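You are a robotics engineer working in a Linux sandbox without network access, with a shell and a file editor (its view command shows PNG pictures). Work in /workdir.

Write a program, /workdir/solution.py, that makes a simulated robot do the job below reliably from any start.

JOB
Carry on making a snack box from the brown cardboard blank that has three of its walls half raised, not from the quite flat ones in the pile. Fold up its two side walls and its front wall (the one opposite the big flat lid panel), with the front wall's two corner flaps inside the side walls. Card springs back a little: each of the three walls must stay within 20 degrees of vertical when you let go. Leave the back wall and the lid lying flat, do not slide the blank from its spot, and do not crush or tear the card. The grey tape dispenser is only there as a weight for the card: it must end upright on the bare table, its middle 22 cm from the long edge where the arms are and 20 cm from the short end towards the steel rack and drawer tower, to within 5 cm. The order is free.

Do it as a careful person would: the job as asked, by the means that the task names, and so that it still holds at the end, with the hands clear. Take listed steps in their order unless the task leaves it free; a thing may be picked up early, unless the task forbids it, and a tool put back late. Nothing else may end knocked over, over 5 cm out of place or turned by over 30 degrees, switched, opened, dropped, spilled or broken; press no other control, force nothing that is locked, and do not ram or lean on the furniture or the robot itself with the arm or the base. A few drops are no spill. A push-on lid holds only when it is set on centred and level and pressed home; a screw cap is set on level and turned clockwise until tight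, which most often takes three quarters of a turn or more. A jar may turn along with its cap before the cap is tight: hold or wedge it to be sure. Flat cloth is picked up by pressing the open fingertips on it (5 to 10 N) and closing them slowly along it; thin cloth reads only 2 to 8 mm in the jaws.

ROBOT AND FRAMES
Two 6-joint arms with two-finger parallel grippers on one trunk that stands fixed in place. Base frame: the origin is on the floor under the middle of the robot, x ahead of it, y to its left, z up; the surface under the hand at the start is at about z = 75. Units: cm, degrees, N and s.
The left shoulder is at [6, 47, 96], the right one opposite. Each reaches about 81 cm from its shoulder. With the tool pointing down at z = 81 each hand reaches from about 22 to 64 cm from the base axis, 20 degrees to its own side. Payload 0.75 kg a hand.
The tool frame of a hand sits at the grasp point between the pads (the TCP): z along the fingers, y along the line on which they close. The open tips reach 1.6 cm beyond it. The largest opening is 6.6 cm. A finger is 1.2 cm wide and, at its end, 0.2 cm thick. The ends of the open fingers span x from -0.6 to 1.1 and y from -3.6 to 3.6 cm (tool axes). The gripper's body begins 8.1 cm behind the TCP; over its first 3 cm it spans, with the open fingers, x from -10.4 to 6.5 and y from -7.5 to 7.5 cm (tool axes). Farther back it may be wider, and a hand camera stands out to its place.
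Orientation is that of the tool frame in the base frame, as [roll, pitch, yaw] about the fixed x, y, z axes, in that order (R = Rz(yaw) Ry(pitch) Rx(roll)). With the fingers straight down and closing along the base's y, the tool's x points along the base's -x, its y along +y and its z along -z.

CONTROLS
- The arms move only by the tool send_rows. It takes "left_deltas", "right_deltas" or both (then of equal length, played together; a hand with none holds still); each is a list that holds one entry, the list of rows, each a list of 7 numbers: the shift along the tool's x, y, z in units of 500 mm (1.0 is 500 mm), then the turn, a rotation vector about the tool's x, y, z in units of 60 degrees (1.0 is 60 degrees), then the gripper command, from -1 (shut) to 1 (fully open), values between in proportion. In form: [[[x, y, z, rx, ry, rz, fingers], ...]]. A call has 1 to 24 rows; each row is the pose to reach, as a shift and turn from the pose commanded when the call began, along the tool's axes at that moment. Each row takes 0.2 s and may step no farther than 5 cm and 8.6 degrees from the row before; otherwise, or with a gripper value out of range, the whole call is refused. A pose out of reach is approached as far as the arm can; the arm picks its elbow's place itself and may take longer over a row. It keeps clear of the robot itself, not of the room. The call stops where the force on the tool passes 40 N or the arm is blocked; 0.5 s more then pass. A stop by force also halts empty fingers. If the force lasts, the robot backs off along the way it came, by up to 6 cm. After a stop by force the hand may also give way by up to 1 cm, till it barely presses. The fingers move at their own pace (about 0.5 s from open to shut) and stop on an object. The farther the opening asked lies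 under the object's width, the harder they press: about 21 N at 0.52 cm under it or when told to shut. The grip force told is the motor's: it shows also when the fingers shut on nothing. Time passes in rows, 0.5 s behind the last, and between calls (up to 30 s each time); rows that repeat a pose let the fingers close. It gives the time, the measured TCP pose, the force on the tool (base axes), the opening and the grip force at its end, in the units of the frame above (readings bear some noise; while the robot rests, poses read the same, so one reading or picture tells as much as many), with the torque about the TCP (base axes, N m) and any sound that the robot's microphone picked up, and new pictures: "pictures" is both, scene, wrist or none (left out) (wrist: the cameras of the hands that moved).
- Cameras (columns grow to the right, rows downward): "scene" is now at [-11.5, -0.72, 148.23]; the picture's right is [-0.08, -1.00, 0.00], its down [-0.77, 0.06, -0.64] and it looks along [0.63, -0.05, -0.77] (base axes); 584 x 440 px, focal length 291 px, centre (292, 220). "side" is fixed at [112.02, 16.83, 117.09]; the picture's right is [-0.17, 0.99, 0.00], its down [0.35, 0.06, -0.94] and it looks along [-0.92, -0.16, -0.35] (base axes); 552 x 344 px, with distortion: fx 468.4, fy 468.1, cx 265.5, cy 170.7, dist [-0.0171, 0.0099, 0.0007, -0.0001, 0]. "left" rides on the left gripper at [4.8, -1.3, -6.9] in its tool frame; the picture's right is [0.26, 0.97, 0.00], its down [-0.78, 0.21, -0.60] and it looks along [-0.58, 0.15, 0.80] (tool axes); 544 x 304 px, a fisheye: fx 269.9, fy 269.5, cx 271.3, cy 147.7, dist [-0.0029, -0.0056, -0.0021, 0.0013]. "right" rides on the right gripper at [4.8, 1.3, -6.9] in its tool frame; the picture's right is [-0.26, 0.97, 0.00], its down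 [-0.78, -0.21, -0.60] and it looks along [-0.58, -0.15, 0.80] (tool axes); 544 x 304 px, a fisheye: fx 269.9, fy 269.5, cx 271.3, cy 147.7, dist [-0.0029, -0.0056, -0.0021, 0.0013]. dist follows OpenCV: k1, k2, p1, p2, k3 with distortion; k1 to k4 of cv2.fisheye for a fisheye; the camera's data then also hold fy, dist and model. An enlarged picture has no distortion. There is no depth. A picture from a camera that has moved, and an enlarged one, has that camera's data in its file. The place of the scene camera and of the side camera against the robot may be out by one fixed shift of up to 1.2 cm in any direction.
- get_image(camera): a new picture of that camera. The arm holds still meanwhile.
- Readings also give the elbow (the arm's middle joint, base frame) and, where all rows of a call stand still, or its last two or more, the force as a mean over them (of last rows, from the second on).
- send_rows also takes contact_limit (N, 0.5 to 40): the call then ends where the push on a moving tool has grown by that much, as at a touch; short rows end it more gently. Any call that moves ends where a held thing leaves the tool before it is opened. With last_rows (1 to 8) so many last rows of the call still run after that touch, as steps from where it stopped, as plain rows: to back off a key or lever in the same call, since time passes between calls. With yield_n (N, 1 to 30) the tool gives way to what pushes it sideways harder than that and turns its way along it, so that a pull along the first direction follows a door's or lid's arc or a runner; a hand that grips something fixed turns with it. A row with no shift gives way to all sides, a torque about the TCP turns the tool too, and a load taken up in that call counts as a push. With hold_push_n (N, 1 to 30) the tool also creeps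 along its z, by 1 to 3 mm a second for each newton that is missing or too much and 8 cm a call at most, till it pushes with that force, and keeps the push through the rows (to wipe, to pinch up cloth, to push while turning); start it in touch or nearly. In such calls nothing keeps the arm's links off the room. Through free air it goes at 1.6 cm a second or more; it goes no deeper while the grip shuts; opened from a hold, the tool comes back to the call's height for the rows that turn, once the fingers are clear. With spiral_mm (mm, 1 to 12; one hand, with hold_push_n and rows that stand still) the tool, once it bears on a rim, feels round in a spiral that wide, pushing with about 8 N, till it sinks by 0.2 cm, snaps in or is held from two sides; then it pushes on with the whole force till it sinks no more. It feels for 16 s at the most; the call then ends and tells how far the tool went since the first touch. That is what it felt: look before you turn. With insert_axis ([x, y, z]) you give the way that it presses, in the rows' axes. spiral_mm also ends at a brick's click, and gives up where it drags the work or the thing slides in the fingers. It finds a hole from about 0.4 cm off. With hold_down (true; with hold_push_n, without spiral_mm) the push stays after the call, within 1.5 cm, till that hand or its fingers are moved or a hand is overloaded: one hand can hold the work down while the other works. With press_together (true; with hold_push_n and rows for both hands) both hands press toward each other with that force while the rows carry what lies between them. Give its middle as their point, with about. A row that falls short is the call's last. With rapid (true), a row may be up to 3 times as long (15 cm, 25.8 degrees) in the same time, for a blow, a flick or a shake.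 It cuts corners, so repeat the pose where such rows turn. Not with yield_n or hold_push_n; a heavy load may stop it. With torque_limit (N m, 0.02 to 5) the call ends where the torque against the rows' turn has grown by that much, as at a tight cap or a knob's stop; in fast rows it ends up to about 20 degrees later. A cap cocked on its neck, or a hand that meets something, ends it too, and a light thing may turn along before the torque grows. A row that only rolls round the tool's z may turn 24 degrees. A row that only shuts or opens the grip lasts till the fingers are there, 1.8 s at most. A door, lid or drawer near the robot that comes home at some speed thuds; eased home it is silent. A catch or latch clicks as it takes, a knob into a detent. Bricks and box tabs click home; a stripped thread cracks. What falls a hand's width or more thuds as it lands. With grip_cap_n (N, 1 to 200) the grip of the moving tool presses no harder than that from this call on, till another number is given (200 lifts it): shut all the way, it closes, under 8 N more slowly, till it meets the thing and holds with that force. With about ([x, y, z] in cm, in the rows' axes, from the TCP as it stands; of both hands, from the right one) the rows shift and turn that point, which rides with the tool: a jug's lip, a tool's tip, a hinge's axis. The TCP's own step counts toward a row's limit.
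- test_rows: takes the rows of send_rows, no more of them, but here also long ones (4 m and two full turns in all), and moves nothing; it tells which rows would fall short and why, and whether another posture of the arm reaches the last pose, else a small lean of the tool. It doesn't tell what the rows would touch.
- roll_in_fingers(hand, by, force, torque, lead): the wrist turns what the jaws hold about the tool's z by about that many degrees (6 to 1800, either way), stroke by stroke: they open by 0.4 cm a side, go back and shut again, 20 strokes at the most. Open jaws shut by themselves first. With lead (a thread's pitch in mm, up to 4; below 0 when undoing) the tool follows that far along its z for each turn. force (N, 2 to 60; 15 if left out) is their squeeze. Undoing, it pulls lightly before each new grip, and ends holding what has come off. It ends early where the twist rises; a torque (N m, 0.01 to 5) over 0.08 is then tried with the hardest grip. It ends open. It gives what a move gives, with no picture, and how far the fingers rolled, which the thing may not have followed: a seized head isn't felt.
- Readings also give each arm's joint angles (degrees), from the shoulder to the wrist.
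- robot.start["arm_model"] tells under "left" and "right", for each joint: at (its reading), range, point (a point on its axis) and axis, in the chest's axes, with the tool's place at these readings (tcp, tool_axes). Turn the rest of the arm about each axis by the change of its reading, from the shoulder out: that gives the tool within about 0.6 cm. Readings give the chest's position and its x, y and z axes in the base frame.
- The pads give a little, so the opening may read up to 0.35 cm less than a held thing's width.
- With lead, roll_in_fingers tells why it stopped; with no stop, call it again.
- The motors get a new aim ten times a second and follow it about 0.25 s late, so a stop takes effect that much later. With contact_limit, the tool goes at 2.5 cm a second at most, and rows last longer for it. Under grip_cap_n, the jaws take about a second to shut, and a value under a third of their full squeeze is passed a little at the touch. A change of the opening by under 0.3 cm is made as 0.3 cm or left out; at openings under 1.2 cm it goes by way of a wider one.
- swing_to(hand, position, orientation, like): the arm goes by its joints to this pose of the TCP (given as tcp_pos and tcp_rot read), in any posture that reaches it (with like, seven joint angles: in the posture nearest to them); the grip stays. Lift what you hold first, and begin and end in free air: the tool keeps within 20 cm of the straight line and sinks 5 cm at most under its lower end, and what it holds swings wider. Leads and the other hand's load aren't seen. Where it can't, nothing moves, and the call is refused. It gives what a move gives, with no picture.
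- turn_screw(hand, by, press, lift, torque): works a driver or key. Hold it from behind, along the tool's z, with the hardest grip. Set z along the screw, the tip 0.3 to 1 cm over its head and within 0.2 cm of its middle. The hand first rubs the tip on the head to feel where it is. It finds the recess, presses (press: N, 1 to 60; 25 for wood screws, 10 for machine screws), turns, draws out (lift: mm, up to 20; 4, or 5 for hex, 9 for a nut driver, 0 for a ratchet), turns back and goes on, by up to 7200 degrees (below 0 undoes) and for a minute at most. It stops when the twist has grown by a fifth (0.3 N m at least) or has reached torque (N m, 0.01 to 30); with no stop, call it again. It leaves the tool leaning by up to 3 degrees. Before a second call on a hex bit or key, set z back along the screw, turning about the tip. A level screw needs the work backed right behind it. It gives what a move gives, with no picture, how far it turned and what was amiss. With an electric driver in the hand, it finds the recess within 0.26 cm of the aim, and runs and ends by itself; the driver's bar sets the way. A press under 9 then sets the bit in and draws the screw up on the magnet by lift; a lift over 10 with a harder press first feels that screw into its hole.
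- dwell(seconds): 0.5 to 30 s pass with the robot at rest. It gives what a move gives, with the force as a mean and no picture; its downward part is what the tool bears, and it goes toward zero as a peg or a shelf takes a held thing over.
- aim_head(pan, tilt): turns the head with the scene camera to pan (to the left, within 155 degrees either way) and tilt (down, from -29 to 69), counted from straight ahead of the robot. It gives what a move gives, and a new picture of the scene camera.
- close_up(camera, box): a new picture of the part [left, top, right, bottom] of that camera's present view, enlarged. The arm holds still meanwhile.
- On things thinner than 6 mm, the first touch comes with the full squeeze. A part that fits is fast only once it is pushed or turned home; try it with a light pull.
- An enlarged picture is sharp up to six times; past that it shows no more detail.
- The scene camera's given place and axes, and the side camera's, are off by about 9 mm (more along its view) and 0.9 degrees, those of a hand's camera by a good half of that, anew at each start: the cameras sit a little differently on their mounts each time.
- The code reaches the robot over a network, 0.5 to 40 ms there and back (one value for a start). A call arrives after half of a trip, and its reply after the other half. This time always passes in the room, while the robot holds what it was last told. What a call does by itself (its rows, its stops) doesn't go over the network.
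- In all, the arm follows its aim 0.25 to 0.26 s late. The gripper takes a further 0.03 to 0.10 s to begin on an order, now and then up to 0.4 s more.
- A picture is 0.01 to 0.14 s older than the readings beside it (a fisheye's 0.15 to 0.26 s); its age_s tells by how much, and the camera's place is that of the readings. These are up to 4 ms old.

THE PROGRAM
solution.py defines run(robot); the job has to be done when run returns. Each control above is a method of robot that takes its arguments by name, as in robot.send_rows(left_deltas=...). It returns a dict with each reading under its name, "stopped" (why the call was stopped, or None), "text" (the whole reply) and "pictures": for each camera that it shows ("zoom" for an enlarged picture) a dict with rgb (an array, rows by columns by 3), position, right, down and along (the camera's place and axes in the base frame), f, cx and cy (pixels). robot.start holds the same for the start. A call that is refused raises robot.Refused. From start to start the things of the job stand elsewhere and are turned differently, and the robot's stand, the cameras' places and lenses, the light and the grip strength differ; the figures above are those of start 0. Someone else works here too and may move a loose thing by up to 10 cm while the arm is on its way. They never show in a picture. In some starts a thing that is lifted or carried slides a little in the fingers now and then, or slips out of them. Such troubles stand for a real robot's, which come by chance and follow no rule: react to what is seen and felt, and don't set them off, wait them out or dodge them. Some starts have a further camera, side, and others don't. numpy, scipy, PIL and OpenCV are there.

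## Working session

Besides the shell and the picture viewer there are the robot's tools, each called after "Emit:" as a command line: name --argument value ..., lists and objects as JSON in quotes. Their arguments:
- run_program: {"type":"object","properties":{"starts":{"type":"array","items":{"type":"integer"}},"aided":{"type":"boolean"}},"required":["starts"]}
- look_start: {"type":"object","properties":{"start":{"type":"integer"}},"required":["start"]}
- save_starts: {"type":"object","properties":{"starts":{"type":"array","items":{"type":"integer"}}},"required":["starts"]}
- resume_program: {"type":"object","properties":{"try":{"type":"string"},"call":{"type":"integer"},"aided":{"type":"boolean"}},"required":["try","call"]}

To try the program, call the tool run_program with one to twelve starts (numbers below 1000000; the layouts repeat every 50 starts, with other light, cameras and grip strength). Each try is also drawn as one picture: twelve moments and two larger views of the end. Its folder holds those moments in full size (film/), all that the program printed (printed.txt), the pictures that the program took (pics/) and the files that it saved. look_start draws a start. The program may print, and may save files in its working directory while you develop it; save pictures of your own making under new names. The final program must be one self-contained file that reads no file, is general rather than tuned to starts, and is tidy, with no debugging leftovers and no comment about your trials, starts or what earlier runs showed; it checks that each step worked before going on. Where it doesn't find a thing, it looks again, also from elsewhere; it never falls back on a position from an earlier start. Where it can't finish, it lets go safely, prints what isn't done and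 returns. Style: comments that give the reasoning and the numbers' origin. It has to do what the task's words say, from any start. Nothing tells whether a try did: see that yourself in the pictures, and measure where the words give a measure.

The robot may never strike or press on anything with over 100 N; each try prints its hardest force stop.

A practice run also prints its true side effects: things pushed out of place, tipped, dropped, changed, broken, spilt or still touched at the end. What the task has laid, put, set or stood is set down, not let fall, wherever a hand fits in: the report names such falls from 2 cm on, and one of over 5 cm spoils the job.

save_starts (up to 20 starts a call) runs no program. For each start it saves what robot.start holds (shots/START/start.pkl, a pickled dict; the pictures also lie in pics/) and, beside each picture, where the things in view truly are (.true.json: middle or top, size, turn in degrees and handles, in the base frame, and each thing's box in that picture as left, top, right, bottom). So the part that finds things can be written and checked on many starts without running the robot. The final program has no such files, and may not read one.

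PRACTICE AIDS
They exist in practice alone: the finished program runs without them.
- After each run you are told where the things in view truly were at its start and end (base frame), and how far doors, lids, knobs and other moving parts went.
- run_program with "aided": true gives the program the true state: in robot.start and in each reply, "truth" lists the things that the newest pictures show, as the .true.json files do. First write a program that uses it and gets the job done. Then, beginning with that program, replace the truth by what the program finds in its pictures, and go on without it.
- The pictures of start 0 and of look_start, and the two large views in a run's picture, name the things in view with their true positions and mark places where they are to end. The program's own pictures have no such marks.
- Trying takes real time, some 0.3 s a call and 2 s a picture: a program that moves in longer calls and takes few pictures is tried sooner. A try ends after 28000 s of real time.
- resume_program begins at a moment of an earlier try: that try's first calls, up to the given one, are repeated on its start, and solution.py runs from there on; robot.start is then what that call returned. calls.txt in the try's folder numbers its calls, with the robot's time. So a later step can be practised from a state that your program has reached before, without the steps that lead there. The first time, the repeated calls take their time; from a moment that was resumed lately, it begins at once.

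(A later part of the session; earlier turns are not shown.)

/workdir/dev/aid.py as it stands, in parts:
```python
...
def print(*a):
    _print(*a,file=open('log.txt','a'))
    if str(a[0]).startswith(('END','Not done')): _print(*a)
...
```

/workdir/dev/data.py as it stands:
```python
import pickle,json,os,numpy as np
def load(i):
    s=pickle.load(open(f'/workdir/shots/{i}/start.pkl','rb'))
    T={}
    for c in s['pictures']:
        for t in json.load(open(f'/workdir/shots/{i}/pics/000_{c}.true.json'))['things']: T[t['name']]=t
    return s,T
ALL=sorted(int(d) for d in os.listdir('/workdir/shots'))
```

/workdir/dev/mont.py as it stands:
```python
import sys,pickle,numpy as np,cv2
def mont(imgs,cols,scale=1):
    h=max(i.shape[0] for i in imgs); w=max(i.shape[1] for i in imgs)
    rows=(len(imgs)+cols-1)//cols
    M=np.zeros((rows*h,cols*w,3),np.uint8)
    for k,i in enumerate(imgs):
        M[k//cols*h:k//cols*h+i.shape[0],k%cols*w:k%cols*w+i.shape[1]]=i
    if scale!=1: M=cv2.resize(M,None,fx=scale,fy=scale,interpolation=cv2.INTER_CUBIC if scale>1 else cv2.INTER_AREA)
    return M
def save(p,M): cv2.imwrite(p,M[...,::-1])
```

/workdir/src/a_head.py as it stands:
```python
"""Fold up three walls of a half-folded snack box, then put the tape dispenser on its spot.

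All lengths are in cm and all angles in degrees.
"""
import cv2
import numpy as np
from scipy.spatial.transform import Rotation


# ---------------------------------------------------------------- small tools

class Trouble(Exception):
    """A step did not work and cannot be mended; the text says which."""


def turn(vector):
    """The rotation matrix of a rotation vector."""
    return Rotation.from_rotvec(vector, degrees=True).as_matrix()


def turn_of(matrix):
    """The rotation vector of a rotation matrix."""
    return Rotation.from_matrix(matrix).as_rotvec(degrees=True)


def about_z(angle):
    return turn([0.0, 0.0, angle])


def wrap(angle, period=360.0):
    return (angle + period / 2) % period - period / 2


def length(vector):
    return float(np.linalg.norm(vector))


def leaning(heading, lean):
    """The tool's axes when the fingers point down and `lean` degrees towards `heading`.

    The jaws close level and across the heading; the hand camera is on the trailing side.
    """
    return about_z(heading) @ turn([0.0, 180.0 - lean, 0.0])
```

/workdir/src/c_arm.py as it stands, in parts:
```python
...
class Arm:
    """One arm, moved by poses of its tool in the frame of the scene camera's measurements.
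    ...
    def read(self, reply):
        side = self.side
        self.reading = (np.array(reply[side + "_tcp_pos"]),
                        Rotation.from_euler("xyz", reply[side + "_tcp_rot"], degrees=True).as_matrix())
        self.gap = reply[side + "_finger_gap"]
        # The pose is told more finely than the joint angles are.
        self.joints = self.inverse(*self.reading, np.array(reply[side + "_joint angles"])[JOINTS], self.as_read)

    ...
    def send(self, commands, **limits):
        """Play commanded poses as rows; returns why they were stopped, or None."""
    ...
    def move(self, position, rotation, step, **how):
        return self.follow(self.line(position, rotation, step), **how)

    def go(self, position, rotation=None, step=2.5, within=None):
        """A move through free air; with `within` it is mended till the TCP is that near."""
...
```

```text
truly, at the start (base frame, cm): left wall middle [53.0, -0.1, 77.7], turned to 54.9 degrees (shut 90.0, open 0.0); right wall middle [53.0, -19.9, 77.7], turned to 54.9 degrees (shut 90.0, open 0.0); front wall middle [45.0, -10.0, 77.9], turned to 55.0 degrees (shut 90.0, open 0.0); tape dispenser middle [59.0, -10.0, 78.7], turned 0.0 degrees; packing table's front top [43.0, 2.0, 75.0], turned -90.0 degrees; front left corner flap middle [47.4, -2.2, 79.6], turned to 90.0 degrees (shut 90.0, open 0.0); front left locking tongue middle [49.5, 0.5, 78.6], turned to -0.0 degrees (shut 25.0, open 0.0); kitchen scale tare button middle [55.3, 14.5, 76.9], slid to -0.0 (shut 0.0, open 0.2); back left locking tongue middle [56.5, 0.5, 78.6], turned to -0.0 degrees (shut 25.0, open 0.0); front right corner flap middle [47.4, -17.8, 79.6], turned to 90.0 degrees (shut 90.0, open 0.0); front right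 locking tongue middle [49.5, -20.5, 78.6], turned to -0.0 degrees (shut 25.0, open 0.0); half-folded box middle [53.0, -10.0, 75.0], turned 180.0 degrees; back left corner flap middle [62.3, 0.5, 75.1], turned to 0.1 degrees (shut 90.0, open 0.0); kitchen scale middle [63.9, 20.0, 75.9], turned -90.0 degrees; back right locking tongue middle [56.5, -20.5, 78.6], turned to -0.0 degrees (shut 25.0, open 0.0); back wall middle [62.5, -10.0, 75.0], turned to 0.0 degrees (shut 90.0, open 0.0)
truly, at the end (base frame, cm): left wall middle [53.0, -1.2, 78.3], turned to 79.0 degrees (shut 90.0, open 0.0); right wall middle [53.0, -18.4, 78.3], turned to 79.6 degrees (shut 90.0, open 0.0); front wall middle [46.3, -9.9, 78.4], turned to 78.9 degrees (shut 90.0, open 0.0); tape dispenser middle [49.3, 15.7, 78.6], turned 89.0 degrees; packing table's front top [43.0, 2.0, 75.0], turned -90.0 degrees; front right locking tongue middle [49.5, -18.6, 79.4], turned to -0.0 degrees (shut 25.0, open 0.0); front right corner flap middle [49.2, -17.7, 79.0], turned to 90.0 degrees (shut 90.0, open 0.0); kitchen scale tare button middle [55.3, 14.5, 76.9], slid to -0.0 (shut 0.0, open 0.2); back right locking tongue middle [56.5, -18.6, 79.4], turned to -0.0 degrees (shut 25.0, open 0.0); kitchen scale middle [63.9, 20.0, 75.9], turned -90.0 degrees
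truly, parts that move: left wall turns from 90 (shut) to 0 (open) degrees: 54.9 at the start, 54.9 to 88.5 on the way, 79 at the end; right wall turns from 90 (shut) to 0 (open) degrees: 54.9 at the start, 54.9 to 89.4 on the way, 79.6 at the end; front wall turns from 90 (shut) to 0 (open) degrees: 55 at the start, 55 to 87.9 on the way, 78.9 at the end; front left corner flap turns from 90 (shut) to 0 (open) degrees: 90 at the start, 90 to 90 on the way, 90 at the end; front left locking tongue turns from 25 (shut) to 0 (open) degrees: -0 at the start, -0 to -0 on the way, -0 at the end; kitchen scale tare button slides from 0 (shut) to 2 (open) mm: -0 at the start, -0 to -0 on the way, -0 at the end; back left locking tongue turns from 25 (shut) to 0 (open) degrees: -0 at the start, -0 to -0 on the way, -0 at the end; front right corner flap turns from 90 (shut) to 0 (open) degrees: 90 at the start, 90 to 90 on the way, 90 at the end
END t=202 calls 117 stops 1 seen [79.0, 80.0, 79.0] F=78.9 R=79.6 L=79.0 box=[53.0,-9.8,75.0],-180.0,0 disp=[49.3,15.7,78.6],89.0,0 scale=[63.9,20.0,75.9],-90.0,0 goal 0.76 scale 0.00/0 box 0.20

start 0: the program ran to its end; ended at 204 s after 120 calls; force stops 0; side effects: none; picture: runs/019_start0/film.png
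truly, at the start (base frame, cm): left wall middle [48.0, 4.9, 77.7], turned to 55.2 degrees (shut 90.0, open 0.0); right wall middle [48.0, -14.9, 77.7], turned to 54.9 degrees (shut 90.0, open 0.0); front wall middle [40.0, -5.0, 77.9], turned to 55.2 degrees (shut 90.0, open 0.0); tape dispenser middle [54.0, -5.0, 78.7], turned 0.0 degrees; packing table's front top [38.0, 7.0, 75.0], turned -90.0 degrees; front right corner flap middle [42.4, -12.8, 79.6], turned to 90.0 degrees (shut 90.0, open 0.0); front right locking tongue middle [44.5, -15.5, 78.6], turned to -0.0 degrees (shut 25.0, open 0.0); front left locking tongue middle [44.5, 5.5, 78.7], turned to -0.0 degrees (shut 25.0, open 0.0); front left corner flap middle [42.4, 2.8, 79.6], turned to 90.0 degrees (shut 90.0, open 0.0); back right locking tongue middle [51.5, -15.5, 78.6], turned to -0.0 degrees (shut 25.0, open 0.0); kitchen scale tare button middle [46.6, 19.5, 76.9], slid to -0.0 (shut 0.0, open 0.2); back left locking tongue middle [51.5, 5.5, 78.7], turned to -0.0 degrees (shut 25.0, open 0.0); half-folded box middle [48.0, -5.0, 75.0], turned 180.0 degrees; back right corner flap middle [57.3, -15.5, 75.3], turned to 4.7 degrees (shut 90.0, open 0.0); kitchen scale middle [55.2, 25.0, 75.9], turned -90.0 degrees; back left corner flap middle [57.3, 5.5, 75.0], turned to 0.0 degrees (shut 90.0, open 0.0)
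truly, at the end (base frame, cm): left wall middle [48.0, 3.6, 78.3], turned to 79.9 degrees (shut 90.0, open 0.0); right wall middle [48.0, -13.5, 78.3], turned to 80.3 degrees (shut 90.0, open 0.0); front wall middle [41.5, -5.0, 78.5], turned to 80.8 degrees (shut 90.0, open 0.0); tape dispenser middle [43.0, 20.5, 78.6], turned 96.0 degrees; packing table's front top [38.0, 7.0, 75.0], turned -90.0 degrees; kitchen scale tare button middle [49.2, 19.0, 76.9], slid to -0.0 (shut 0.0, open 0.2); front right locking tongue middle [44.5, -13.7, 79.4], turned to -0.0 degrees (shut 25.0, open 0.0); front right corner flap middle [44.3, -12.8, 79.0], turned to 90.0 degrees (shut 90.0, open 0.0); kitchen scale middle [57.1, 25.4, 75.9], turned -84.0 degrees; back right locking tongue middle [51.5, -13.7, 79.4], turned to -0.0 degrees (shut 25.0, open 0.0); front left locking tongue middle [44.5, 3.8, 79.4], turned to -0.0 degrees (shut 25.0, open 0.0); front left corner flap middle [44.3, 2.8, 79.0], turned to 90.0 degrees (shut 90.0, open 0.0); back right corner flap middle [57.3, -15.5, 75.2], turned to 3.9 degrees (shut 90.0, open 0.0)
truly, parts that move: left wall turns from 90 (shut) to 0 (open) degrees: 55.2 at the start, 55.1 to 89 on the way, 79.9 at the end; right wall turns from 90 (shut) to 0 (open) degrees: 54.9 at the start, 54.8 to 89.7 on the way, 80.3 at the end; front wall turns from 90 (shut) to 0 (open) degrees: 55.2 at the start, 55.2 to 89.4 on the way, 80.8 at the end; front right corner flap turns from 90 (shut) to 0 (open) degrees: 90 at the start, 90 to 90 on the way, 90 at the end; front right locking tongue turns from 25 (shut) to 0 (open) degrees: -0 at the start, -0 to -0 on the way, -0 at the end; front left locking tongue turns from 25 (shut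) to 0 (open) degrees: -0 at the start, -0 to -0 on the way, -0 at the end; front left corner flap turns from 90 (shut) to 0 (open) degrees: 90 at the start, 90 to 90 on the way, 90 at the end; back right locking tongue turns from 25 (shut) to 0 (open) degrees: -0 at the start, -0 to -0 on the way, -0 at the end
END t=203 calls 120 stops 0 seen [81.0, 81.0, 80.0] F=80.8 R=80.3 L=79.9 box=[48.0,-5.0,75.1],180.0,0 disp=[43.0,20.5,78.6],96.0,0 scale=[57.1,25.4,75.9],-84.0,0 goal 2.06 scale 1.94/6 box 0.00

start 41: the program ran to its end; ended at 207 s after 120 calls; force stops 0; side effects: none; picture: runs/019_start41/film.png
truly, at the start (base frame, cm): left wall middle [48.0, -0.1, 77.7], turned to 55.0 degrees (shut 90.0, open 0.0); right wall middle [48.0, -19.9, 77.7], turned to 54.7 degrees (shut 90.0, open 0.0); front wall middle [40.0, -10.0, 77.9], turned to 55.0 degrees (shut 90.0, open 0.0); tape dispenser middle [54.0, -10.0, 78.7], turned 0.0 degrees; packing table's front top [38.0, 2.0, 75.0], turned -90.0 degrees; front right corner flap middle [42.4, -17.8, 79.6], turned to 90.0 degrees (shut 90.0, open 0.0); front right locking tongue middle [44.5, -20.6, 78.6], turned to -0.0 degrees (shut 25.0, open 0.0); front left corner flap middle [42.4, -2.2, 79.6], turned to 90.0 degrees (shut 90.0, open 0.0); front left locking tongue middle [44.5, 0.5, 78.7], turned to -0.0 degrees (shut 25.0, open 0.0); kitchen scale tare button middle [44.6, 14.5, 76.9], slid to -0.0 (shut 0.0, open 0.2); back right locking tongue middle [51.5, -20.6, 78.6], turned to -0.0 degrees (shut 25.0, open 0.0); back left locking tongue middle [51.5, 0.5, 78.7], turned to -0.0 degrees (shut 25.0, open 0.0); half-folded box middle [48.0, -10.0, 75.0], turned 180.0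 degrees; kitchen scale middle [53.2, 20.0, 75.9], turned -90.0 degrees; back right corner flap middle [57.3, -20.5, 75.1], turned to 0.4 degrees (shut 90.0, open 0.0); back left corner flap middle [57.3, 0.5, 75.1], turned to 0.3 degrees (shut 90.0, open 0.0)
truly, at the end (base frame, cm): left wall middle [48.0, -1.5, 78.3], turned to 81.2 degrees (shut 90.0, open 0.0); right wall middle [48.0, -18.6, 78.3], turned to 79.6 degrees (shut 90.0, open 0.0); front wall middle [41.6, -10.0, 78.5], turned to 83.1 degrees (shut 90.0, open 0.0); tape dispenser middle [41.5, 15.3, 78.6], turned 98.0 degrees; packing table's front top [38.0, 2.0, 75.0], turned -90.0 degrees; front right locking tongue middle [44.5, -18.8, 79.4], turned to -0.0 degrees (shut 25.0, open 0.0); front right corner flap middle [44.5, -17.9, 78.9], turned to 90.0 degrees (shut 90.0, open 0.0); back right locking tongue middle [51.5, -18.8, 79.4], turned to -0.0 degrees (shut 25.0, open 0.0); kitchen scale tare button middle [48.0, 13.9, 76.9], slid to -0.0 (shut 0.0, open 0.2); kitchen scale middle [55.7, 20.6, 75.9], turned -81.0 degrees; back right corner flap middle [57.3, -20.5, 75.1], turned to 0.2 degrees (shut 90.0, open 0.0); half-folded box middle [48.0, -10.0, 75.0], turned -180.0 degrees; front left corner flap middle [44.5, -2.2, 78.9], turned to 90.0 degrees (shut 90.0, open 0.0); front left locking tongue middle [44.5, -1.4, 79.4], turned to -0.0 degrees (shut 25.0, open 0.0)
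truly, parts that move: left wall turns from 90 (shut) to 0 (open) degrees: 55 at the start, 54.9 to 90.2 on the way, 81.2 at the end; right wall turns from 90 (shut) to 0 (open) degrees: 54.7 at the start, 54.6 to 88.9 on the way, 79.6 at the end; front wall turns from 90 (shut) to 0 (open) degrees: 55 at the start, 55 to 91.3 on the way, 83.1 at the end; front right corner flap turns from 90 (shut) to 0 (open) degrees: 90 at the start, 90 to 90 on the way, 90 at the end; front right locking tongue turns from 25 (shut) to 0 (open) degrees: -0 at the start, -0 to -0 on the way, -0 at the end; front left corner flap turns from 90 (shut) to 0 (open) degrees: 90 at the start, 90 to 90 on the way, 90 at the end; front left locking tongue turns from 25 (shut) to 0 (open) degrees: -0 at the start, -0 to -0 on the way, -0 at the end; kitchen scale tare button slides from 0 (shut) to 2 (open) mm: -0 at the start, -0 to -0 on the way, -0 at the end
END t=206 calls 120 stops 0 seen [83.0, 80.0, 81.0] F=83.1 R=79.6 L=81.2 box=[48.0,-10.0,75.0],-180.0,0 disp=[41.5,15.3,78.6],98.0,0 scale=[55.7,20.6,75.9],-81.0,0 goal 3.57 scale 2.57/9 box 0.00

start 20: the program ran to its end; ended at 200 s after 116 calls; force stops 0; side effects: none; picture: runs/019_start20/film.png
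truly, at the start (base frame, cm): left wall middle [53.0, -5.1, 77.7], turned to 55.2 degrees (shut 90.0, open 0.0); right wall middle [53.0, -24.9, 77.7], turned to 54.9 degrees (shut 90.0, open 0.0); front wall middle [45.0, -15.0, 77.9], turned to 55.2 degrees (shut 90.0, open 0.0); tape dispenser middle [59.0, -15.0, 78.7], turned 0.0 degrees; packing table's front top [43.0, -3.0, 75.0], turned -90.0 degrees; front right corner flap middle [47.4, -22.8, 79.6], turned to 90.0 degrees (shut 90.0, open 0.0); front right locking tongue middle [49.5, -25.5, 78.6], turned to -0.0 degrees (shut 25.0, open 0.0); front left corner flap middle [47.4, -7.2, 79.6], turned to 90.0 degrees (shut 90.0, open 0.0); back right locking tongue middle [56.5, -25.5, 78.6], turned to -0.0 degrees (shut 25.0, open 0.0); front left locking tongue middle [49.5, -4.5, 78.7], turned to -0.0 degrees (shut 25.0, open 0.0); kitchen scale tare button middle [52.4, 9.5, 76.9], slid to -0.0 (shut 0.0, open 0.2); back left locking tongue middle [56.5, -4.5, 78.7], turned to -0.0 degrees (shut 25.0, open 0.0); half-folded box middle [53.0, -15.0, 75.0], turned -180.0 degrees; back right corner flap middle [62.3, -25.5, 75.3], turned to 4.7 degrees (shut 90.0, open 0.0); kitchen scale middle [61.0, 15.0, 75.9], turned -90.0 degrees; back wall middle [62.5, -15.0, 75.0], turned to 0.0 degrees (shut 90.0, open 0.0)
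truly, at the end (base frame, cm): left wall middle [53.0, -6.4, 78.3], turned to 79.3 degrees (shut 90.0, open 0.0); right wall middle [53.0, -23.5, 78.3], turned to 81.4 degrees (shut 90.0, open 0.0); front wall middle [46.4, -15.0, 78.5], turned to 80.7 degrees (shut 90.0, open 0.0); tape dispenser middle [48.4, 10.6, 78.6], turned 95.0 degrees; packing table's front top [43.0, -3.0, 75.0], turned -90.0 degrees; front right locking tongue middle [49.5, -23.6, 79.4], turned to -0.0 degrees (shut 25.0, open 0.0); front right corner flap middle [49.3, -22.8, 79.0], turned to 90.0 degrees (shut 90.0, open 0.0); back right locking tongue middle [56.5, -23.6, 79.4], turned to -0.0 degrees (shut 25.0, open 0.0); half-folded box middle [53.0, -15.0, 75.0], turned 180.0 degrees; front left corner flap middle [49.3, -7.1, 79.0], turned to 90.0 degrees (shut 90.0, open 0.0); front left locking tongue middle [49.5, -6.2, 79.4], turned to -0.0 degrees (shut 25.0, open 0.0); back right corner flap middle [62.3, -25.5, 75.2], turned to 3.9 degrees (shut 90.0, open 0.0)
truly, parts that move: left wall turns from 90 (shut) to 0 (open) degrees: 55.2 at the start, 55.1 to 88.8 on the way, 79.3 at the end; right wall turns from 90 (shut) to 0 (open) degrees: 54.9 at the start, 54.8 to 90.3 on the way, 81.4 at the end; front wall turns from 90 (shut) to 0 (open) degrees: 55.2 at the start, 55.2 to 89.4 on the way, 80.7 at the end; front right corner flap turns from 90 (shut) to 0 (open) degrees: 90 at the start, 90 to 90 on the way, 90 at the end; front right locking tongue turns from 25 (shut) to 0 (open) degrees: -0 at the start, -0 to -0 on the way, -0 at the end; front left corner flap turns from 90 (shut) to 0 (open) degrees: 90 at the start, 90 to 90 on the way, 90 at the end; back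 right locking tongue turns from 25 (shut) to 0 (open) degrees: -0 at the start, -0 to -0 on the way, -0 at the end; front left locking tongue turns from 25 (shut) to 0 (open) degrees: -0 at the start, -0 to -0 on the way, -0 at the end
END t=198 calls 116 stops 0 seen [81.0, 82.0, 79.0] F=80.7 R=81.4 L=79.3 box=[53.0,-15.0,75.0],180.0,0 disp=[48.4,10.6,78.6],95.0,0 scale=[62.4,15.3,75.9],-85.0,0 goal 1.65 scale 1.43/5 box 0.00

start 46: the program crashed; ended at 179 s after 104 calls; force stops 0; side effects: none; picture: runs/019_start46/film.png
truly, at the start (base frame, cm): left wall middle [53.0, -5.1, 77.7], turned to 54.9 degrees (shut 90.0, open 0.0); right wall middle [53.0, -24.9, 77.7], turned to 54.9 degrees (shut 90.0, open 0.0); front wall middle [45.0, -15.0, 77.9], turned to 55.0 degrees (shut 90.0, open 0.0); tape dispenser middle [59.0, -15.0, 78.7], turned 0.0 degrees; packing table's front top [43.0, -3.0, 75.0], turned -90.0 degrees; front right corner flap middle [47.4, -22.8, 79.6], turned to 90.0 degrees (shut 90.0, open 0.0); front left corner flap middle [47.4, -7.2, 79.6], turned to 90.0 degrees (shut 90.0, open 0.0); front left locking tongue middle [49.5, -4.5, 78.6], turned to -0.0 degrees (shut 25.0, open 0.0); front right locking tongue middle [49.5, -25.5, 78.6], turned to -0.0 degrees (shut 25.0, open 0.0); back left locking tongue middle [56.5, -4.5, 78.6], turned to -0.0 degrees (shut 25.0, open 0.0); back right locking tongue middle [56.5, -25.5, 78.6], turned to -0.0 degrees (shut 25.0, open 0.0); half-folded box middle [53.0, -15.0, 75.0], turned 180.0 degrees; kitchen scale tare button middle [60.4, 13.4, 76.9], slid to -0.0 (shut 0.0, open 0.2); back left corner flap middle [62.3, -4.5, 75.1], turned to 0.1 degrees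 (shut 90.0, open 0.0); back right corner flap middle [62.3, -25.5, 75.1], turned to 0.1 degrees (shut 90.0, open 0.0); back wall middle [62.5, -15.0, 75.0], turned to 0.0 degrees (shut 90.0, open 0.0)
truly, at the end (base frame, cm): left wall middle [53.0, -6.4, 78.3], turned to 79.9 degrees (shut 90.0, open 0.0); right wall middle [53.0, -23.6, 78.3], turned to 79.8 degrees (shut 90.0, open 0.0); front wall middle [46.4, -15.0, 78.5], turned to 80.4 degrees (shut 90.0, open 0.0); tape dispenser middle [50.0, 10.7, 78.6], turned 89.0 degrees; packing table's front top [43.0, -3.0, 75.0], turned -90.0 degrees; front right locking tongue middle [49.5, -23.8, 79.4], turned to -0.0 degrees (shut 25.0, open 0.0); front right corner flap middle [49.3, -22.8, 79.0], turned to 90.0 degrees (shut 90.0, open 0.0); back right locking tongue middle [56.5, -23.8, 79.4], turned to -0.0 degrees (shut 25.0, open 0.0); half-folded box middle [53.0, -15.0, 75.1], turned 180.0 degrees; front left corner flap middle [49.3, -7.2, 79.0], turned to 90.0 degrees (shut 90.0, open 0.0); front left locking tongue middle [49.5, -6.2, 79.4], turned to -0.0 degrees (shut 25.0, open 0.0); back right corner flap middle [62.3, -25.5, 75.1], turned to 0.0 degrees (shut 90.0, open 0.0)
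truly, parts that move: left wall turns from 90 (shut) to 0 (open) degrees: 54.9 at the start, 54.9 to 89.7 on the way, 79.9 at the end; right wall turns from 90 (shut) to 0 (open) degrees: 54.9 at the start, 54.9 to 89 on the way, 79.8 at the end; front wall turns from 90 (shut) to 0 (open) degrees: 55 at the start, 55 to 88.9 on the way, 80.4 at the end; front right corner flap turns from 90 (shut) to 0 (open) degrees: 90 at the start, 90 to 90 on the way, 90 at the end; front left corner flap turns from 90 (shut) to 0 (open) degrees: 90 at the start, 90 to 90 on the way, 90 at the end; front left locking tongue turns from 25 (shut) to 0 (open) degrees: -0 at the start, -0 to -0 on the way, -0 at the end; front right locking tongue turns from 25 (shut) to 0 (open) degrees: -0 at the start, -0 to -0 on the way, -0 at the end; back left locking tongue turns from 25 (shut) to 0 (open) degrees: -0 at the start, -0 to -0 on the way, -0 at the end
Traceback (most recent call last):
  File "solution.py", line 1137, in run
    robot.end()  # DEV
    ~~~~~~~~~^^
  File "solution.py", line 1191, in end
    B=s.ref[1]; d=s.tp('scale')-s.tp('scale',s.first)
                  ~~~~~~~~~~~~~^~~~~~~~~~~~~~~~~~~~~~
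TypeError: unsupported operand type(s) for -: 'float' and 'NoneType'
```

```bash
cd /workdir; cut2(){ sed -e 's/F=.*L=[0-9.]* //' -e 's/ scale=.*//' | cut -c1-170; }; tail -n +22 runs/019_start16/log.txt | grep -v "found scale" | cut2 | head -n 42; echo; tail -n +16 runs/019_start9/log.txt | cut2 | head -n 10; grep STOP runs/019*/log.txt
```

```text
[73] sight right dispenser miss [ 0.   -0.08  0.05  0.04  0.05  0.16] sup 0.65 0.64 mount 0.70 sd [0.19 0.22 0.22]
[78] shut miss [0.02 0.07 0.08] lean 35 slack 8.0 F 3 gap 1.88 box=[53.0,-15.0,75.0],180.0,0 disp=[59.0,-15.0,78.7],0.0,0
[79] stage [ 61.15 -13.52  83.15] lean 35 slack 7.2 F 12 gap 1.88 box=[53.0,-15.0,75.1],180.0,0 disp=[59.7,-14.8,80.0],0.0,0
[80] stage [ 64.33 -14.06  91.51] lean 35 slack 3.7 F 14 gap 1.88 box=[53.0,-15.0,75.1],180.0,0 disp=[62.8,-15.4,88.3],0.0,0
[82] stage [39.05 11.22 91.63] lean 35 slack 3.6 F 24 gap 1.88 box=[53.0,-15.0,75.1],180.0,0 disp=[38.0,9.5,88.5],90.0,0
[83] stage [37.43  9.09 82.94] lean 34 slack 7.3 F 20 gap 1.88 box=[53.0,-15.0,75.1],180.0,0 disp=[36.5,7.4,79.8],90.0,0
[84] stage [37.06  8.54 81.7 ] lean 35 slack 8.2 F 23 gap 1.88 box=[53.0,-15.0,75.1],180.0,0 disp=[36.1,6.9,78.6],90.0,0
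[85] down [37.06  8.54 81.71] lean 35 slack 8.2 F 16 gap 1.88 box=[53.0,-15.0,75.1],180.0,0 disp=[36.1,6.9,78.6],90.0,0
[91] found dispenser look0 0.66 [37.13  8.14 90.31] err [0.08 0.05 0.12]
[95] sight left dispenser miss [ 0.4   0.01 -0.3  -0.4  -0.14 -0.21] sup 0.54 0.61 mount 0.70 sd [0.24 0.22 0.22]
[98] sight left dispenser miss [ 0.04 -0.    0.02 -0.28 -0.05 -0.2 ] sup 0.53 0.62 mount 0.70 sd [0.21 0.19 0.2 ]
[102] shut miss [ 0.22 -0.11  0.07] lean 40 slack 21.4 F 14 gap 1.88 box=[53.0,-15.0,75.1],180.0,0 disp=[36.2,6.9,78.6],90.0,0
[105] slid [ 37.84   7.62 123.65] [36.62  8.88 82.67] lean 39 slack 24.5 F 20 gap 1.90 box=[53.0,-15.0,75.1],180.0,0 disp=[36.5,6.2,78.7],122.0,1
[106] slid [ 37.87   7.58 123.74] [36.64  8.85 82.65] lean 39 slack 24.5 F 20 gap 1.90 box=[53.0,-15.0,75.1],180.0,0 disp=[36.6,6.2,78.7],122.0,1
[107] slid [ 42.37   8.12 153.67] [41.98  9.49 90.97] lean 34 slack 18.2 F 18 gap 1.88 box=[53.0,-15.0,75.1],180.0,0 disp=[42.0,7.1,86.9],153.0,10
[108] slid [ 45.47   8.77 164.75] [45.37  9.91 90.37] lean 30 slack 14.7 F 19 gap 1.88 box=[53.0,-15.0,75.1],180.0,0 disp=[45.3,7.8,86.2],165.0,13
[109] slid [ 46.49   8.1  166.17] [46.61  9.27 90.21] lean 28 slack 13.0 F 21 gap 1.88 box=[53.0,-15.0,75.1],180.0,0 disp=[46.4,7.2,86.0],166.0,14
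[110] slid [ 47.53   7.41 165.6 ] [47.67  8.61 90.12] lean 28 slack 11.9 F 21 gap 1.88 box=[53.0,-15.0,75.1],180.0,0 disp=[47.4,6.5,86.0],166.0,15
[111] slid [ 48.61   6.71 165.55] [48.82  7.96 90.16] lean 28 slack 10.6 F 23 gap 1.88 box=[53.0,-15.0,75.1],180.0,0 disp=[48.5,5.8,86.0],166.0,15
[111] target [ 50.13   8.59 165.8 ] [48.82  7.96 90.16] lean 28 slack 10.6 F 23 gap 1.88 box=[53.0,-15.0,75.1],180.0,0 disp=[48.5,5.8,86.0],166.0,15
[112] down [34.1  17.71 88.43] lean 26 slack 22.2 F 17 gap 1.88 box=[53.0,-15.0,75.1],180.0,0 disp=[32.3,15.8,84.2],90.0,18
[117] found dispenser look0 0.62 [32.67 18.26 93.09] err [ 0.16 -0.02 -0.11]
[122] sight left dispenser miss [ 0.12 -0.13  0.18  0.22 -0.14  0.24] sup 0.42 0.32 mount 0.70 sd [0.27 0.32 0.21]
[124] sight left dispenser miss [ 0.09 -0.13  0.15  0.24 -0.14  0.2 ] sup 0.43 0.34 mount 0.70 sd [0.27 0.32 0.21]
[127] found dispenser look0 0.62 [32.67 18.26 93.06] err [ 0.16 -0.02 -0.13]
[132] sight left dispenser miss [-0.18 -0.18  0.36  0.43 -0.33  0.41] sup 0.46 0.24 mount 0.74 sd [0.25 0.31 0.2 ]
[134] sight left dispenser miss [-0.05 -0.18  0.24  0.23 -0.13  0.38] sup 0.43 0.17 mount 0.76 sd [0.26 0.32 0.21]
[137] found dispenser look0 0.62 [32.67 18.26 93.06] err [ 0.16 -0.02 -0.13]
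[142] sight left dispenser miss [-0.42 -0.2   0.14  0.37 -0.72  0.43] sup 0.50 0.53 mount 0.76 sd [0.23 0.3  0.2 ]
[148] sight left dispenser miss [ 0.25 -0.11 -0.16 -0.21 -0.01  0.18] sup 0.53 0.53 mount 0.76 sd [0.23 0.2  0.19]
[164] shut miss [ 9.77 23.56  4.44] lean 3 slack 22.6 F 12 gap 0.00 box=[53.0,-15.0,75.1],180.0,0 disp=[31.6,17.1,78.6],93.0,0
[170] found dispenser look0 0.62 [32.67 18.26 93.05] err [ 0.16 -0.02 -0.15]
[175] sight left dispenser miss [-0.01 -0.53  0.01 -0.04 -0.12 -0.05] sup 0.44 0.40 mount 0.76 sd [0.24 0.23 0.19]
[182] sight left dispenser miss [ 0.11 -0.1   0.17  0.17  0.17  0.26] sup 0.53 0.49 mount 0.76 sd [0.21 0.2  0.18]
[205] shut miss [ 6.95 47.18  0.85] lean 14 slack 25.9 F 10 gap 0.00 box=[53.0,-15.0,75.1],180.0,0 disp=[31.6,17.1,78.6],93.0,0
[211] found dispenser look0 0.62 [32.67 18.26 93.07] err [ 0.16 -0.02 -0.13]

[50] found table look0 0.70 [28.47 41.79  0.69] err [ 0.01 -0.14]
[52] found scale look0 0.63 [65.31 26.23  0.64] err [-0.14 -0.13 -0.02]
[54] sight right dispenser miss [-0.13 -0.02 -0.27 -0.91 -0.68 -0.04] sup 0.32 0.31 mount 0.73 sd [0.24 0.26 0.27]
[56] sight right dispenser miss [-0.11 -0.06 -0.13 -0.14 -0.55  0.17] sup 0.09 0.00 mount 0.73 sd [0.23 0.25 0.26]
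[59] found dispenser look0 0.56 [60.63 -3.69  0.66] err [0.14 0.01 0.  ]
[61] found scale look0 0.64 [65.32 26.22  0.58] err [-0.13 -0.14 -0.08]
[63] sight right dispenser miss [-0.13 -0.07 -0.33 -0.84 -0.68 -0.06] sup 0.35 0.32 mount 0.73 sd [0.24 0.26 0.27]
[65] sight right dispenser miss [-0.06 -0.04  0.04  0.62 -0.72 -0.66] sup 0.10 0.03 mount 0.73 sd [0.23 0.25 0.26]
[68] found dispenser look0 0.57 [60.62 -3.69  0.65] err [ 0.13  0.01 -0.01]
[70] found scale look0 0.63 [65.32 26.22  0.57] err [-0.13 -0.14 -0.09]
runs/019_start35/log.txt:[65] STOP right stopped in row 7 (right hand): the held thing left the tool; the commanded pose is now the measured one at [61.03 -6.88 86.25] slack 5.7 F 2
```

```bash
cd /workdir; sed -n '100,113p' runs/019_start16/calls.txt | cut -c1-200; python3 - <<'E'
import pickle,glob
exec(open('/workdir/dev/v.py').read())
for f in sorted(glob.glob('runs/019_start16/hand*.pkl'))[-14:]:
    d=pickle.load(open(f,'rb')); print(f[-11:],d['last']['left_joint angles'],d['last']['left_tcp_pos'])
s,_=load(16); print(s['arm_model']['left']['range'])
ims=[cv2.imread(f)[...,::-1] for f in ['runs/019_start9/sight054.jpg','runs/019_start9/sight056.jpg','runs/019_start16/sight122.jpg','runs/019_start16/sight095.jpg']]
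save('view/s.png',mont(ims,2))
E
```

```text
100 178.3 s send_rows
101 179.4 s send_rows
102 181.4 s send_rows
103 182.9 s send_rows
104 186.0 s send_rows
105 186.8 s send_rows
106 187.5 s send_rows
107 190.1 s send_rows
108 192.1 s send_rows
109 194.1 s send_rows
110 196.0 s send_rows
111 198.0 s send_rows
112 201.4 s send_rows
113 203.3 s send_rows
hand055.pkl [50.4, 32.5, 0.0, 78.3, -13.0, 56.8, 60.4] [43.08, 8.07, 88.35]
hand070.pkl [19.9, -19.9, 0.0, 121.1, 3.2, 77.9, 23.3] [29.26, 37.42, 100.45]
hand073.pkl [19.9, -20.0, 0.0, 121.2, 3.2, 77.9, 23.3] [29.21, 37.45, 100.46]
hand095.pkl [31.7, 13.0, 0.0, 116.6, 57.8, 42.0, -94.5] [36.28, 15.01, 89.78]
hand098.pkl [38.6, 23.1, 0.0, 111.0, 64.2, 34.5, -96.6] [36.52, 9.56, 85.4]
hand122.pkl [9.0, 52.0, 0.0, 13.1, 5.8, 115.2, -79.1] [59.42, 36.7, 102.49]
hand124.pkl [9.0, 52.1, 0.0, 13.0, 5.8, 115.3, -79.1] [59.42, 36.68, 102.5]
hand132.pkl [10.3, 38.5, 0.0, 43.8, 7.7, 100.2, -86.2] [56.86, 35.05, 100.0]
hand134.pkl [11.2, 50.6, 0.0, 15.8, 6.1, 114.4, -85.6] [58.74, 34.54, 102.55]
hand142.pkl [18.3, 38.7, 0.0, 41.1, 8.2, 103.6, -109.5] [54.22, 28.12, 101.26]
hand148.pkl [7.1, 12.3, 0.0, 103.4, 17.3, 64.6, -102.2] [44.51, 36.76, 91.81]
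hand175.pkl [-21.5, 15.6, 0.0, 91.7, 8.7, 75.7, -153.4] [45.66, 59.45, 94.63]
hand182.pkl [-23.8, 8.6, 0.0, 120.3, 9.3, 45.3, -138.4] [39.71, 59.36, 86.17]
hand216.pkl [-46.3, 12.4, 0.0, 117.3, 13.3, 40.4, -132.7] [35.09, 73.09, 85.41]
[[-175.0, 175.0], [-104.0, 70.0], [0.0, 0.0], [2.0, 178.0], [-175.0, 175.0], [-105.0, 126.0], [-175.0, 175.0]]
```

View /workdir/view/s.png

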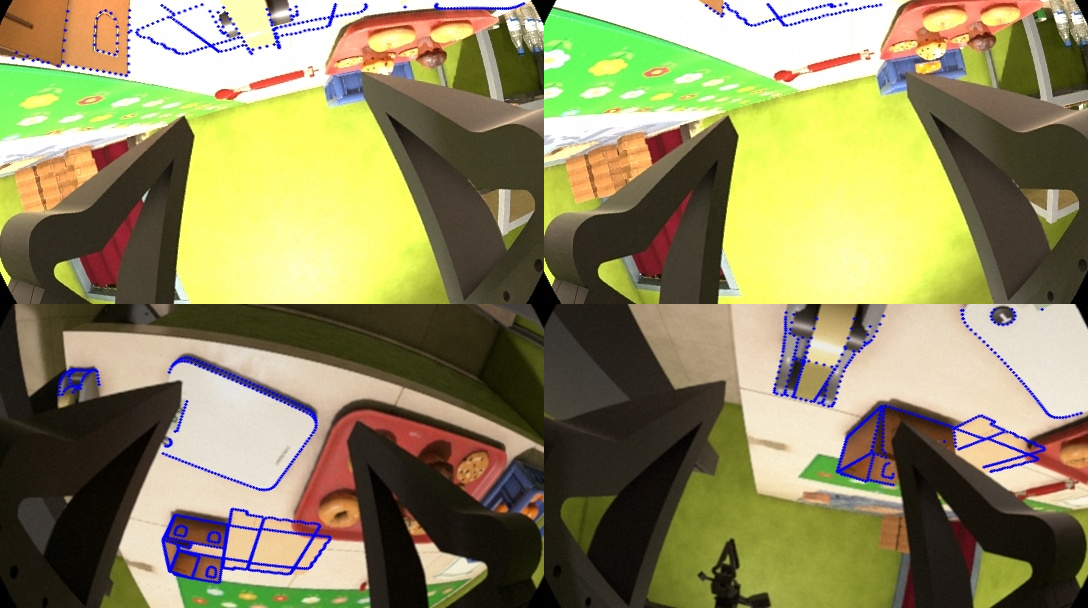

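```bash
cd /workdir; cat > /tmp/t.py <<'E'
def run(robot):
    np.set_printoptions(suppress=True,precision=2,linewidth=250)
    class R:
        start=robot.start
        def moved(s,*a): pass
        def send_rows(s,**k):
            r=robot.send_rows(**k); s.last=r; s.log.append(r); return r
        log=[]
    r=R(); a=Arm(r,'left')
    def tell(tag):
        for x in r.log: print(tag,x['time_s'],x['stopped'],'|',' '.join(l for l in x['text'].split('\n') if not l.startswith(('left_','right_','chest','head','time')))[:420],x['left_tcp_pos'],x['left_joint angles'])
        r.log.clear()
    a.go(np.array([36.5,9.5,95.]),leaning(-90,48)); r.log.clear()
    a.move(np.array([37.,9.5,95.]),leaning(-10,48),1.0); tell('sing'); print('cmd',a.commanded[0])
    a.send([a.commanded]*3); tell('still')
E
cat src/a_head.py src/b_see.py src/b_things.py src/c_arm.py /tmp/t.py > solution.py
```

```text
(no output)
```

Emit:
run_program --starts '[16]' --aided true

```text
start 16: the program ran to its end; ended at 16 s after 4 calls; force stops 0; side effects: none; picture: runs/020_start16/film.png
truly, at the start (base frame, cm): left wall middle [53.0, -5.1, 77.7], turned to 54.9 degrees (shut 90.0, open 0.0); right wall middle [53.0, -24.9, 77.7], turned to 54.8 degrees (shut 90.0, open 0.0); front wall middle [45.0, -15.0, 77.9], turned to 54.8 degrees (shut 90.0, open 0.0); tape dispenser middle [59.0, -15.0, 78.7], turned 0.0 degrees; packing table's front top [43.0, -3.0, 75.0], turned -90.0 degrees; kitchen scale tare button middle [47.1, 9.5, 76.9], slid to -0.0 (shut 0.0, open 0.2); front right corner flap middle [47.4, -22.8, 79.6], turned to 90.0 degrees (shut 90.0, open 0.0); front left corner flap middle [47.4, -7.2, 79.6], turned to 90.0 degrees (shut 90.0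, open 0.0); front left locking tongue middle [49.5, -4.5, 78.6], turned to -0.0 degrees (shut 25.0, open 0.0); front right locking tongue middle [49.5, -25.6, 78.6], turned to -0.0 degrees (shut 25.0, open 0.0); back right locking tongue middle [56.5, -25.6, 78.6], turned to -0.0 degrees (shut 25.0, open 0.0); back left locking tongue middle [56.5, -4.5, 78.6], turned to -0.0 degrees (shut 25.0, open 0.0); kitchen scale middle [55.7, 15.0, 75.9], turned -90.0 degrees; half-folded box middle [53.0, -15.0, 75.0], turned 180.0 degrees; back right corner flap middle [62.3, -25.5, 75.1], turned to 0.1 degrees (shut 90.0, open 0.0); back left corner flap middle [62.3, -4.5, 75.0], turned to 0.0 degrees (shut 90.0, open 0.0)
truly, at the end (base frame, cm): left wall middle [53.0, -5.1, 77.7], turned to 54.9 degrees (shut 90.0, open 0.0); right wall middle [53.0, -24.9, 77.7], turned to 54.8 degrees (shut 90.0, open 0.0); front wall middle [45.0, -15.0, 77.9], turned to 54.8 degrees (shut 90.0, open 0.0); tape dispenser middle [59.0, -15.0, 78.7], turned 0.0 degrees; packing table's front top [43.0, -3.0, 75.0], turned -90.0 degrees; kitchen scale tare button middle [47.1, 9.5, 76.9], slid to -0.0 (shut 0.0, open 0.2); front left corner flap middle [47.4, -7.2, 79.6], turned to 90.0 degrees (shut 90.0, open 0.0); front left locking tongue middle [49.5, -4.5, 78.6], turned to -0.0 degrees (shut 25.0, open 0.0); front right corner flap middle [47.4, -22.8, 79.6], turned to 90.0 degrees (shut 90.0, open 0.0); front right locking tongue middle [49.5, -25.6, 78.6], turned to -0.0 degrees (shut 25.0, open 0.0); kitchen scale middle [55.7, 15.0, 75.9], turned -90.0 degrees; back left locking tongue middle [56.5, -4.5, 78.6], turned to -0.0 degrees (shut 25.0, open 0.0); back right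 locking tongue middle [56.5, -25.6, 78.6], turned to -0.0 degrees (shut 25.0, open 0.0); half-folded box middle [53.0, -15.0, 75.0], turned 180.0 degrees; back left corner flap middle [62.3, -4.5, 75.0], turned to 0.0 degrees (shut 90.0, open 0.0); back right corner flap middle [62.3, -25.5, 75.1], turned to 0.1 degrees (shut 90.0, open 0.0)
truly, parts that move: left wall turns from 90 (shut) to 0 (open) degrees: 54.9 at the start, 54.9 to 54.9 on the way, 54.9 at the end; right wall turns from 90 (shut) to 0 (open) degrees: 54.8 at the start, 54.8 to 54.8 on the way, 54.8 at the end; front wall turns from 90 (shut) to 0 (open) degrees: 54.8 at the start, 54.8 to 54.8 on the way, 54.8 at the end; kitchen scale tare button slides from 0 (shut) to 2 (open) mm: -0 at the start, -0 to -0 on the way, -0 at the end; front right corner flap turns from 90 (shut) to 0 (open) degrees: 90 at the start, 90 to 90 on the way, 90 at the end; front left corner flap turns from 90 (shut) to 0 (open) degrees: 90 at the start, 90 to 90 on the way, 90 at the end; front left locking tongue turns from 25 (shut) to 0 (open) degrees: -0 at the start, -0 to -0 on the way, -0 at the end; front right locking tongue turns from 25 (shut) to 0 (open) degrees: -0 at the start, -0 to -0 on the way, -0 at the end
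sing 10.6 None | left joints allow a turn about the tool's z of: [220.0, -130.0] [36.48, 9.28, 95.22] [53.6, 5.6, 0.0, 118.0, -34.0, 11.0, 40.7]
sing 14.9 None | left joints allow a turn about the tool's z of: [260.0, -80.0] [36.54, 9.12, 95.11] [65.0, 13.0, 0.0, 107.3, -57.8, 43.6, 92.9]
cmd [36.83  8.8  94.87]
still 16.0 None | left joints allow a turn about the tool's z of: [260.0, -80.0] [36.54, 9.09, 95.13] [65.0, 13.0, 0.0, 107.3, -57.8, 43.6, 92.9]
```

```bash
cd /workdir; cat > solution.py <<'E'
def run(robot):
    s=robot.start
    print({k:v for k,v in s.items() if k not in('pictures','truth','arm_model','text') and not k.startswith(('right','chest'))})
    print(s['text'][:700])
E
```

```text
(no output)
```

Emit:
resume_program --try "019_start16" --call 104 --aided true

```text
start 16: the program ran to its end; ended at 186 s after 0 calls; force stops 0; side effects: tape dispenser is still touched; picture: runs/021_start16/film.png
truly, at the start (base frame, cm): left wall middle [53.0, -5.1, 77.7], turned to 54.9 degrees (shut 90.0, open 0.0); right wall middle [53.0, -24.9, 77.7], turned to 54.8 degrees (shut 90.0, open 0.0); front wall middle [45.0, -15.0, 77.9], turned to 54.8 degrees (shut 90.0, open 0.0); tape dispenser middle [59.0, -15.0, 78.7], turned 0.0 degrees; packing table's front top [43.0, -3.0, 75.0], turned -90.0 degrees; kitchen scale tare button middle [47.1, 9.5, 76.9], slid to -0.0 (shut 0.0, open 0.2); front right corner flap middle [47.4, -22.8, 79.6], turned to 90.0 degrees (shut 90.0, open 0.0); front left corner flap middle [47.4, -7.2, 79.6], turned to 90.0 degrees (shut 90.0, open 0.0); front left locking tongue middle [49.5, -4.5, 78.6], turned to -0.0 degrees (shut 25.0, open 0.0); front right locking tongue middle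 [49.5, -25.6, 78.6], turned to -0.0 degrees (shut 25.0, open 0.0); back right locking tongue middle [56.5, -25.6, 78.6], turned to -0.0 degrees (shut 25.0, open 0.0); back left locking tongue middle [56.5, -4.5, 78.6], turned to -0.0 degrees (shut 25.0, open 0.0); kitchen scale middle [55.7, 15.0, 75.9], turned -90.0 degrees; half-folded box middle [53.0, -15.0, 75.0], turned 180.0 degrees; back right corner flap middle [62.3, -25.5, 75.1], turned to 0.1 degrees (shut 90.0, open 0.0); back left corner flap middle [62.3, -4.5, 75.0], turned to 0.0 degrees (shut 90.0, open 0.0)
truly, at the end (base frame, cm): left wall middle [53.0, -6.5, 78.3], turned to 80.4 degrees (shut 90.0, open 0.0); right wall middle [53.0, -23.6, 78.3], turned to 80.3 degrees (shut 90.0, open 0.0); front wall middle [46.5, -15.0, 78.5], turned to 82.1 degrees (shut 90.0, open 0.0); tape dispenser middle [36.5, 6.4, 78.7], turned 122.0 degrees; packing table's front top [43.0, -3.0, 75.0], turned -90.0 degrees; kitchen scale tare button middle [47.0, 14.7, 76.9], slid to -0.0 (shut 0.0, open 0.2); front left locking tongue middle [49.5, -6.3, 79.4], turned to -0.0 degrees (shut 25.0, open 0.0); front left corner flap middle [49.4, -7.2, 78.9], turned to 90.0 degrees (shut 90.0, open 0.0); kitchen scale middle [56.7, 17.9, 75.9], turned -104.0 degrees; back left locking tongue middle [56.5, -6.3, 79.4], turned to -0.0 degrees (shut 25.0, open 0.0); half-folded box middle [53.0, -15.0, 75.1], turned 180.0 degrees; back left corner flap middle [62.3, -4.5, 75.1], turned to 0.0 degrees (shut 90.0, open 0.0); front right locking tongue middle [49.5, -23.7, 79.4], turned to -0.0 degrees (shut 25.0, open 0.0); front right corner flap middle [49.4, -22.8, 78.9], turned to 90.0 degrees (shut 90.0, open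 0.0); back wall middle [62.5, -15.0, 75.1], turned to 0.1 degrees (shut 90.0, open 0.0); back right locking tongue middle [56.5, -23.8, 79.4], turned to -0.0 degrees (shut 25.0, open 0.0)
truly, parts that move: left wall turns from 90 (shut) to 0 (open) degrees: 54.9 at the start, 54.8 to 89.2 on the way, 80.4 at the end; right wall turns from 90 (shut) to 0 (open) degrees: 54.8 at the start, 54.8 to 89.4 on the way, 80.3 at the end; front wall turns from 90 (shut) to 0 (open) degrees: 54.8 at the start, 54.8 to 90.4 on the way, 82.1 at the end; kitchen scale tare button slides from 0 (shut) to 2 (open) mm: -0 at the start, -0 to -0 on the way, -0 at the end; front right corner flap turns from 90 (shut) to 0 (open) degrees: 90 at the start, 90 to 90 on the way, 90 at the end; front left corner flap turns from 90 (shut) to 0 (open) degrees: 90 at the start, 90 to 90 on the way, 90 at the end; front left locking tongue turns from 25 (shut) to 0 (open) degrees: -0 at the start, -0 to -0 on the way, -0 at the end; front right locking tongue turns from 25 (shut) to 0 (open) degrees: -0 at the start, -0 to -0 on the way, -0 at the end
{'stopped': None, 'time_s': 186.0, 'left_tcp_pos': [35.97, 8.65, 82.97], 'left_tcp_rot': [-179.0, 39.5, 128.6], 'left_force': [-6.2, 13.6, 8.4], 'left_wrist_torque': [-0.15, 0.54, -0.38], 'left_finger_gap': 1.9, 'left_grip_force': 22.5, 'left_joint angles': [51.7, 22.2, 0.0, 118.2, 84.7, 0.8, -84.6], 'left_elbow': [16.51, 33.8, 121.49], 'left hand out of reach, approached as far as the arm can': "row 12 (row 12: the arm can't take that pose from this posture; short by 0.4 cm and 7.0 degrees)", "left joints allow a turn about the tool's z of": [200.0, -260.0], 'head pan, tilt': [3.1, 52.1]}
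time_s: 186.0
left_tcp_pos: [35.97, 8.65, 82.97]
left_tcp_rot: [-179.0, 39.5, 128.6]
left_force: [-6.2, 13.6, 8.4]
left_wrist_torque: [-0.15, 0.54, -0.38]
left_finger_gap: 1.9
left_grip_force: 22.5
left_joint angles: [51.7, 22.2, 0.0, 118.2, 84.7, 0.8, -84.6]
left_elbow: [16.51, 33.8, 121.49]
left hand out of reach, approached as far as the arm can: row 12 (row 12: the arm can't take that pose from this posture; short by 0.4 cm and 7.0 degrees)
right_tcp_pos: [29.09, -39.78, 100.81]
right_tcp_rot: [-178.9, 1.3, -177.4]
right_force: [4.6, 1.2, -1.5]
right_wrist_torque: [0.0, -0.07, -0.01]
right_finger_gap: 6.61
right_grip_force: 0.1
right_joint angles: [18.6, -21.9, 0.0, 122.1, -1.5, 79.0, 16
```

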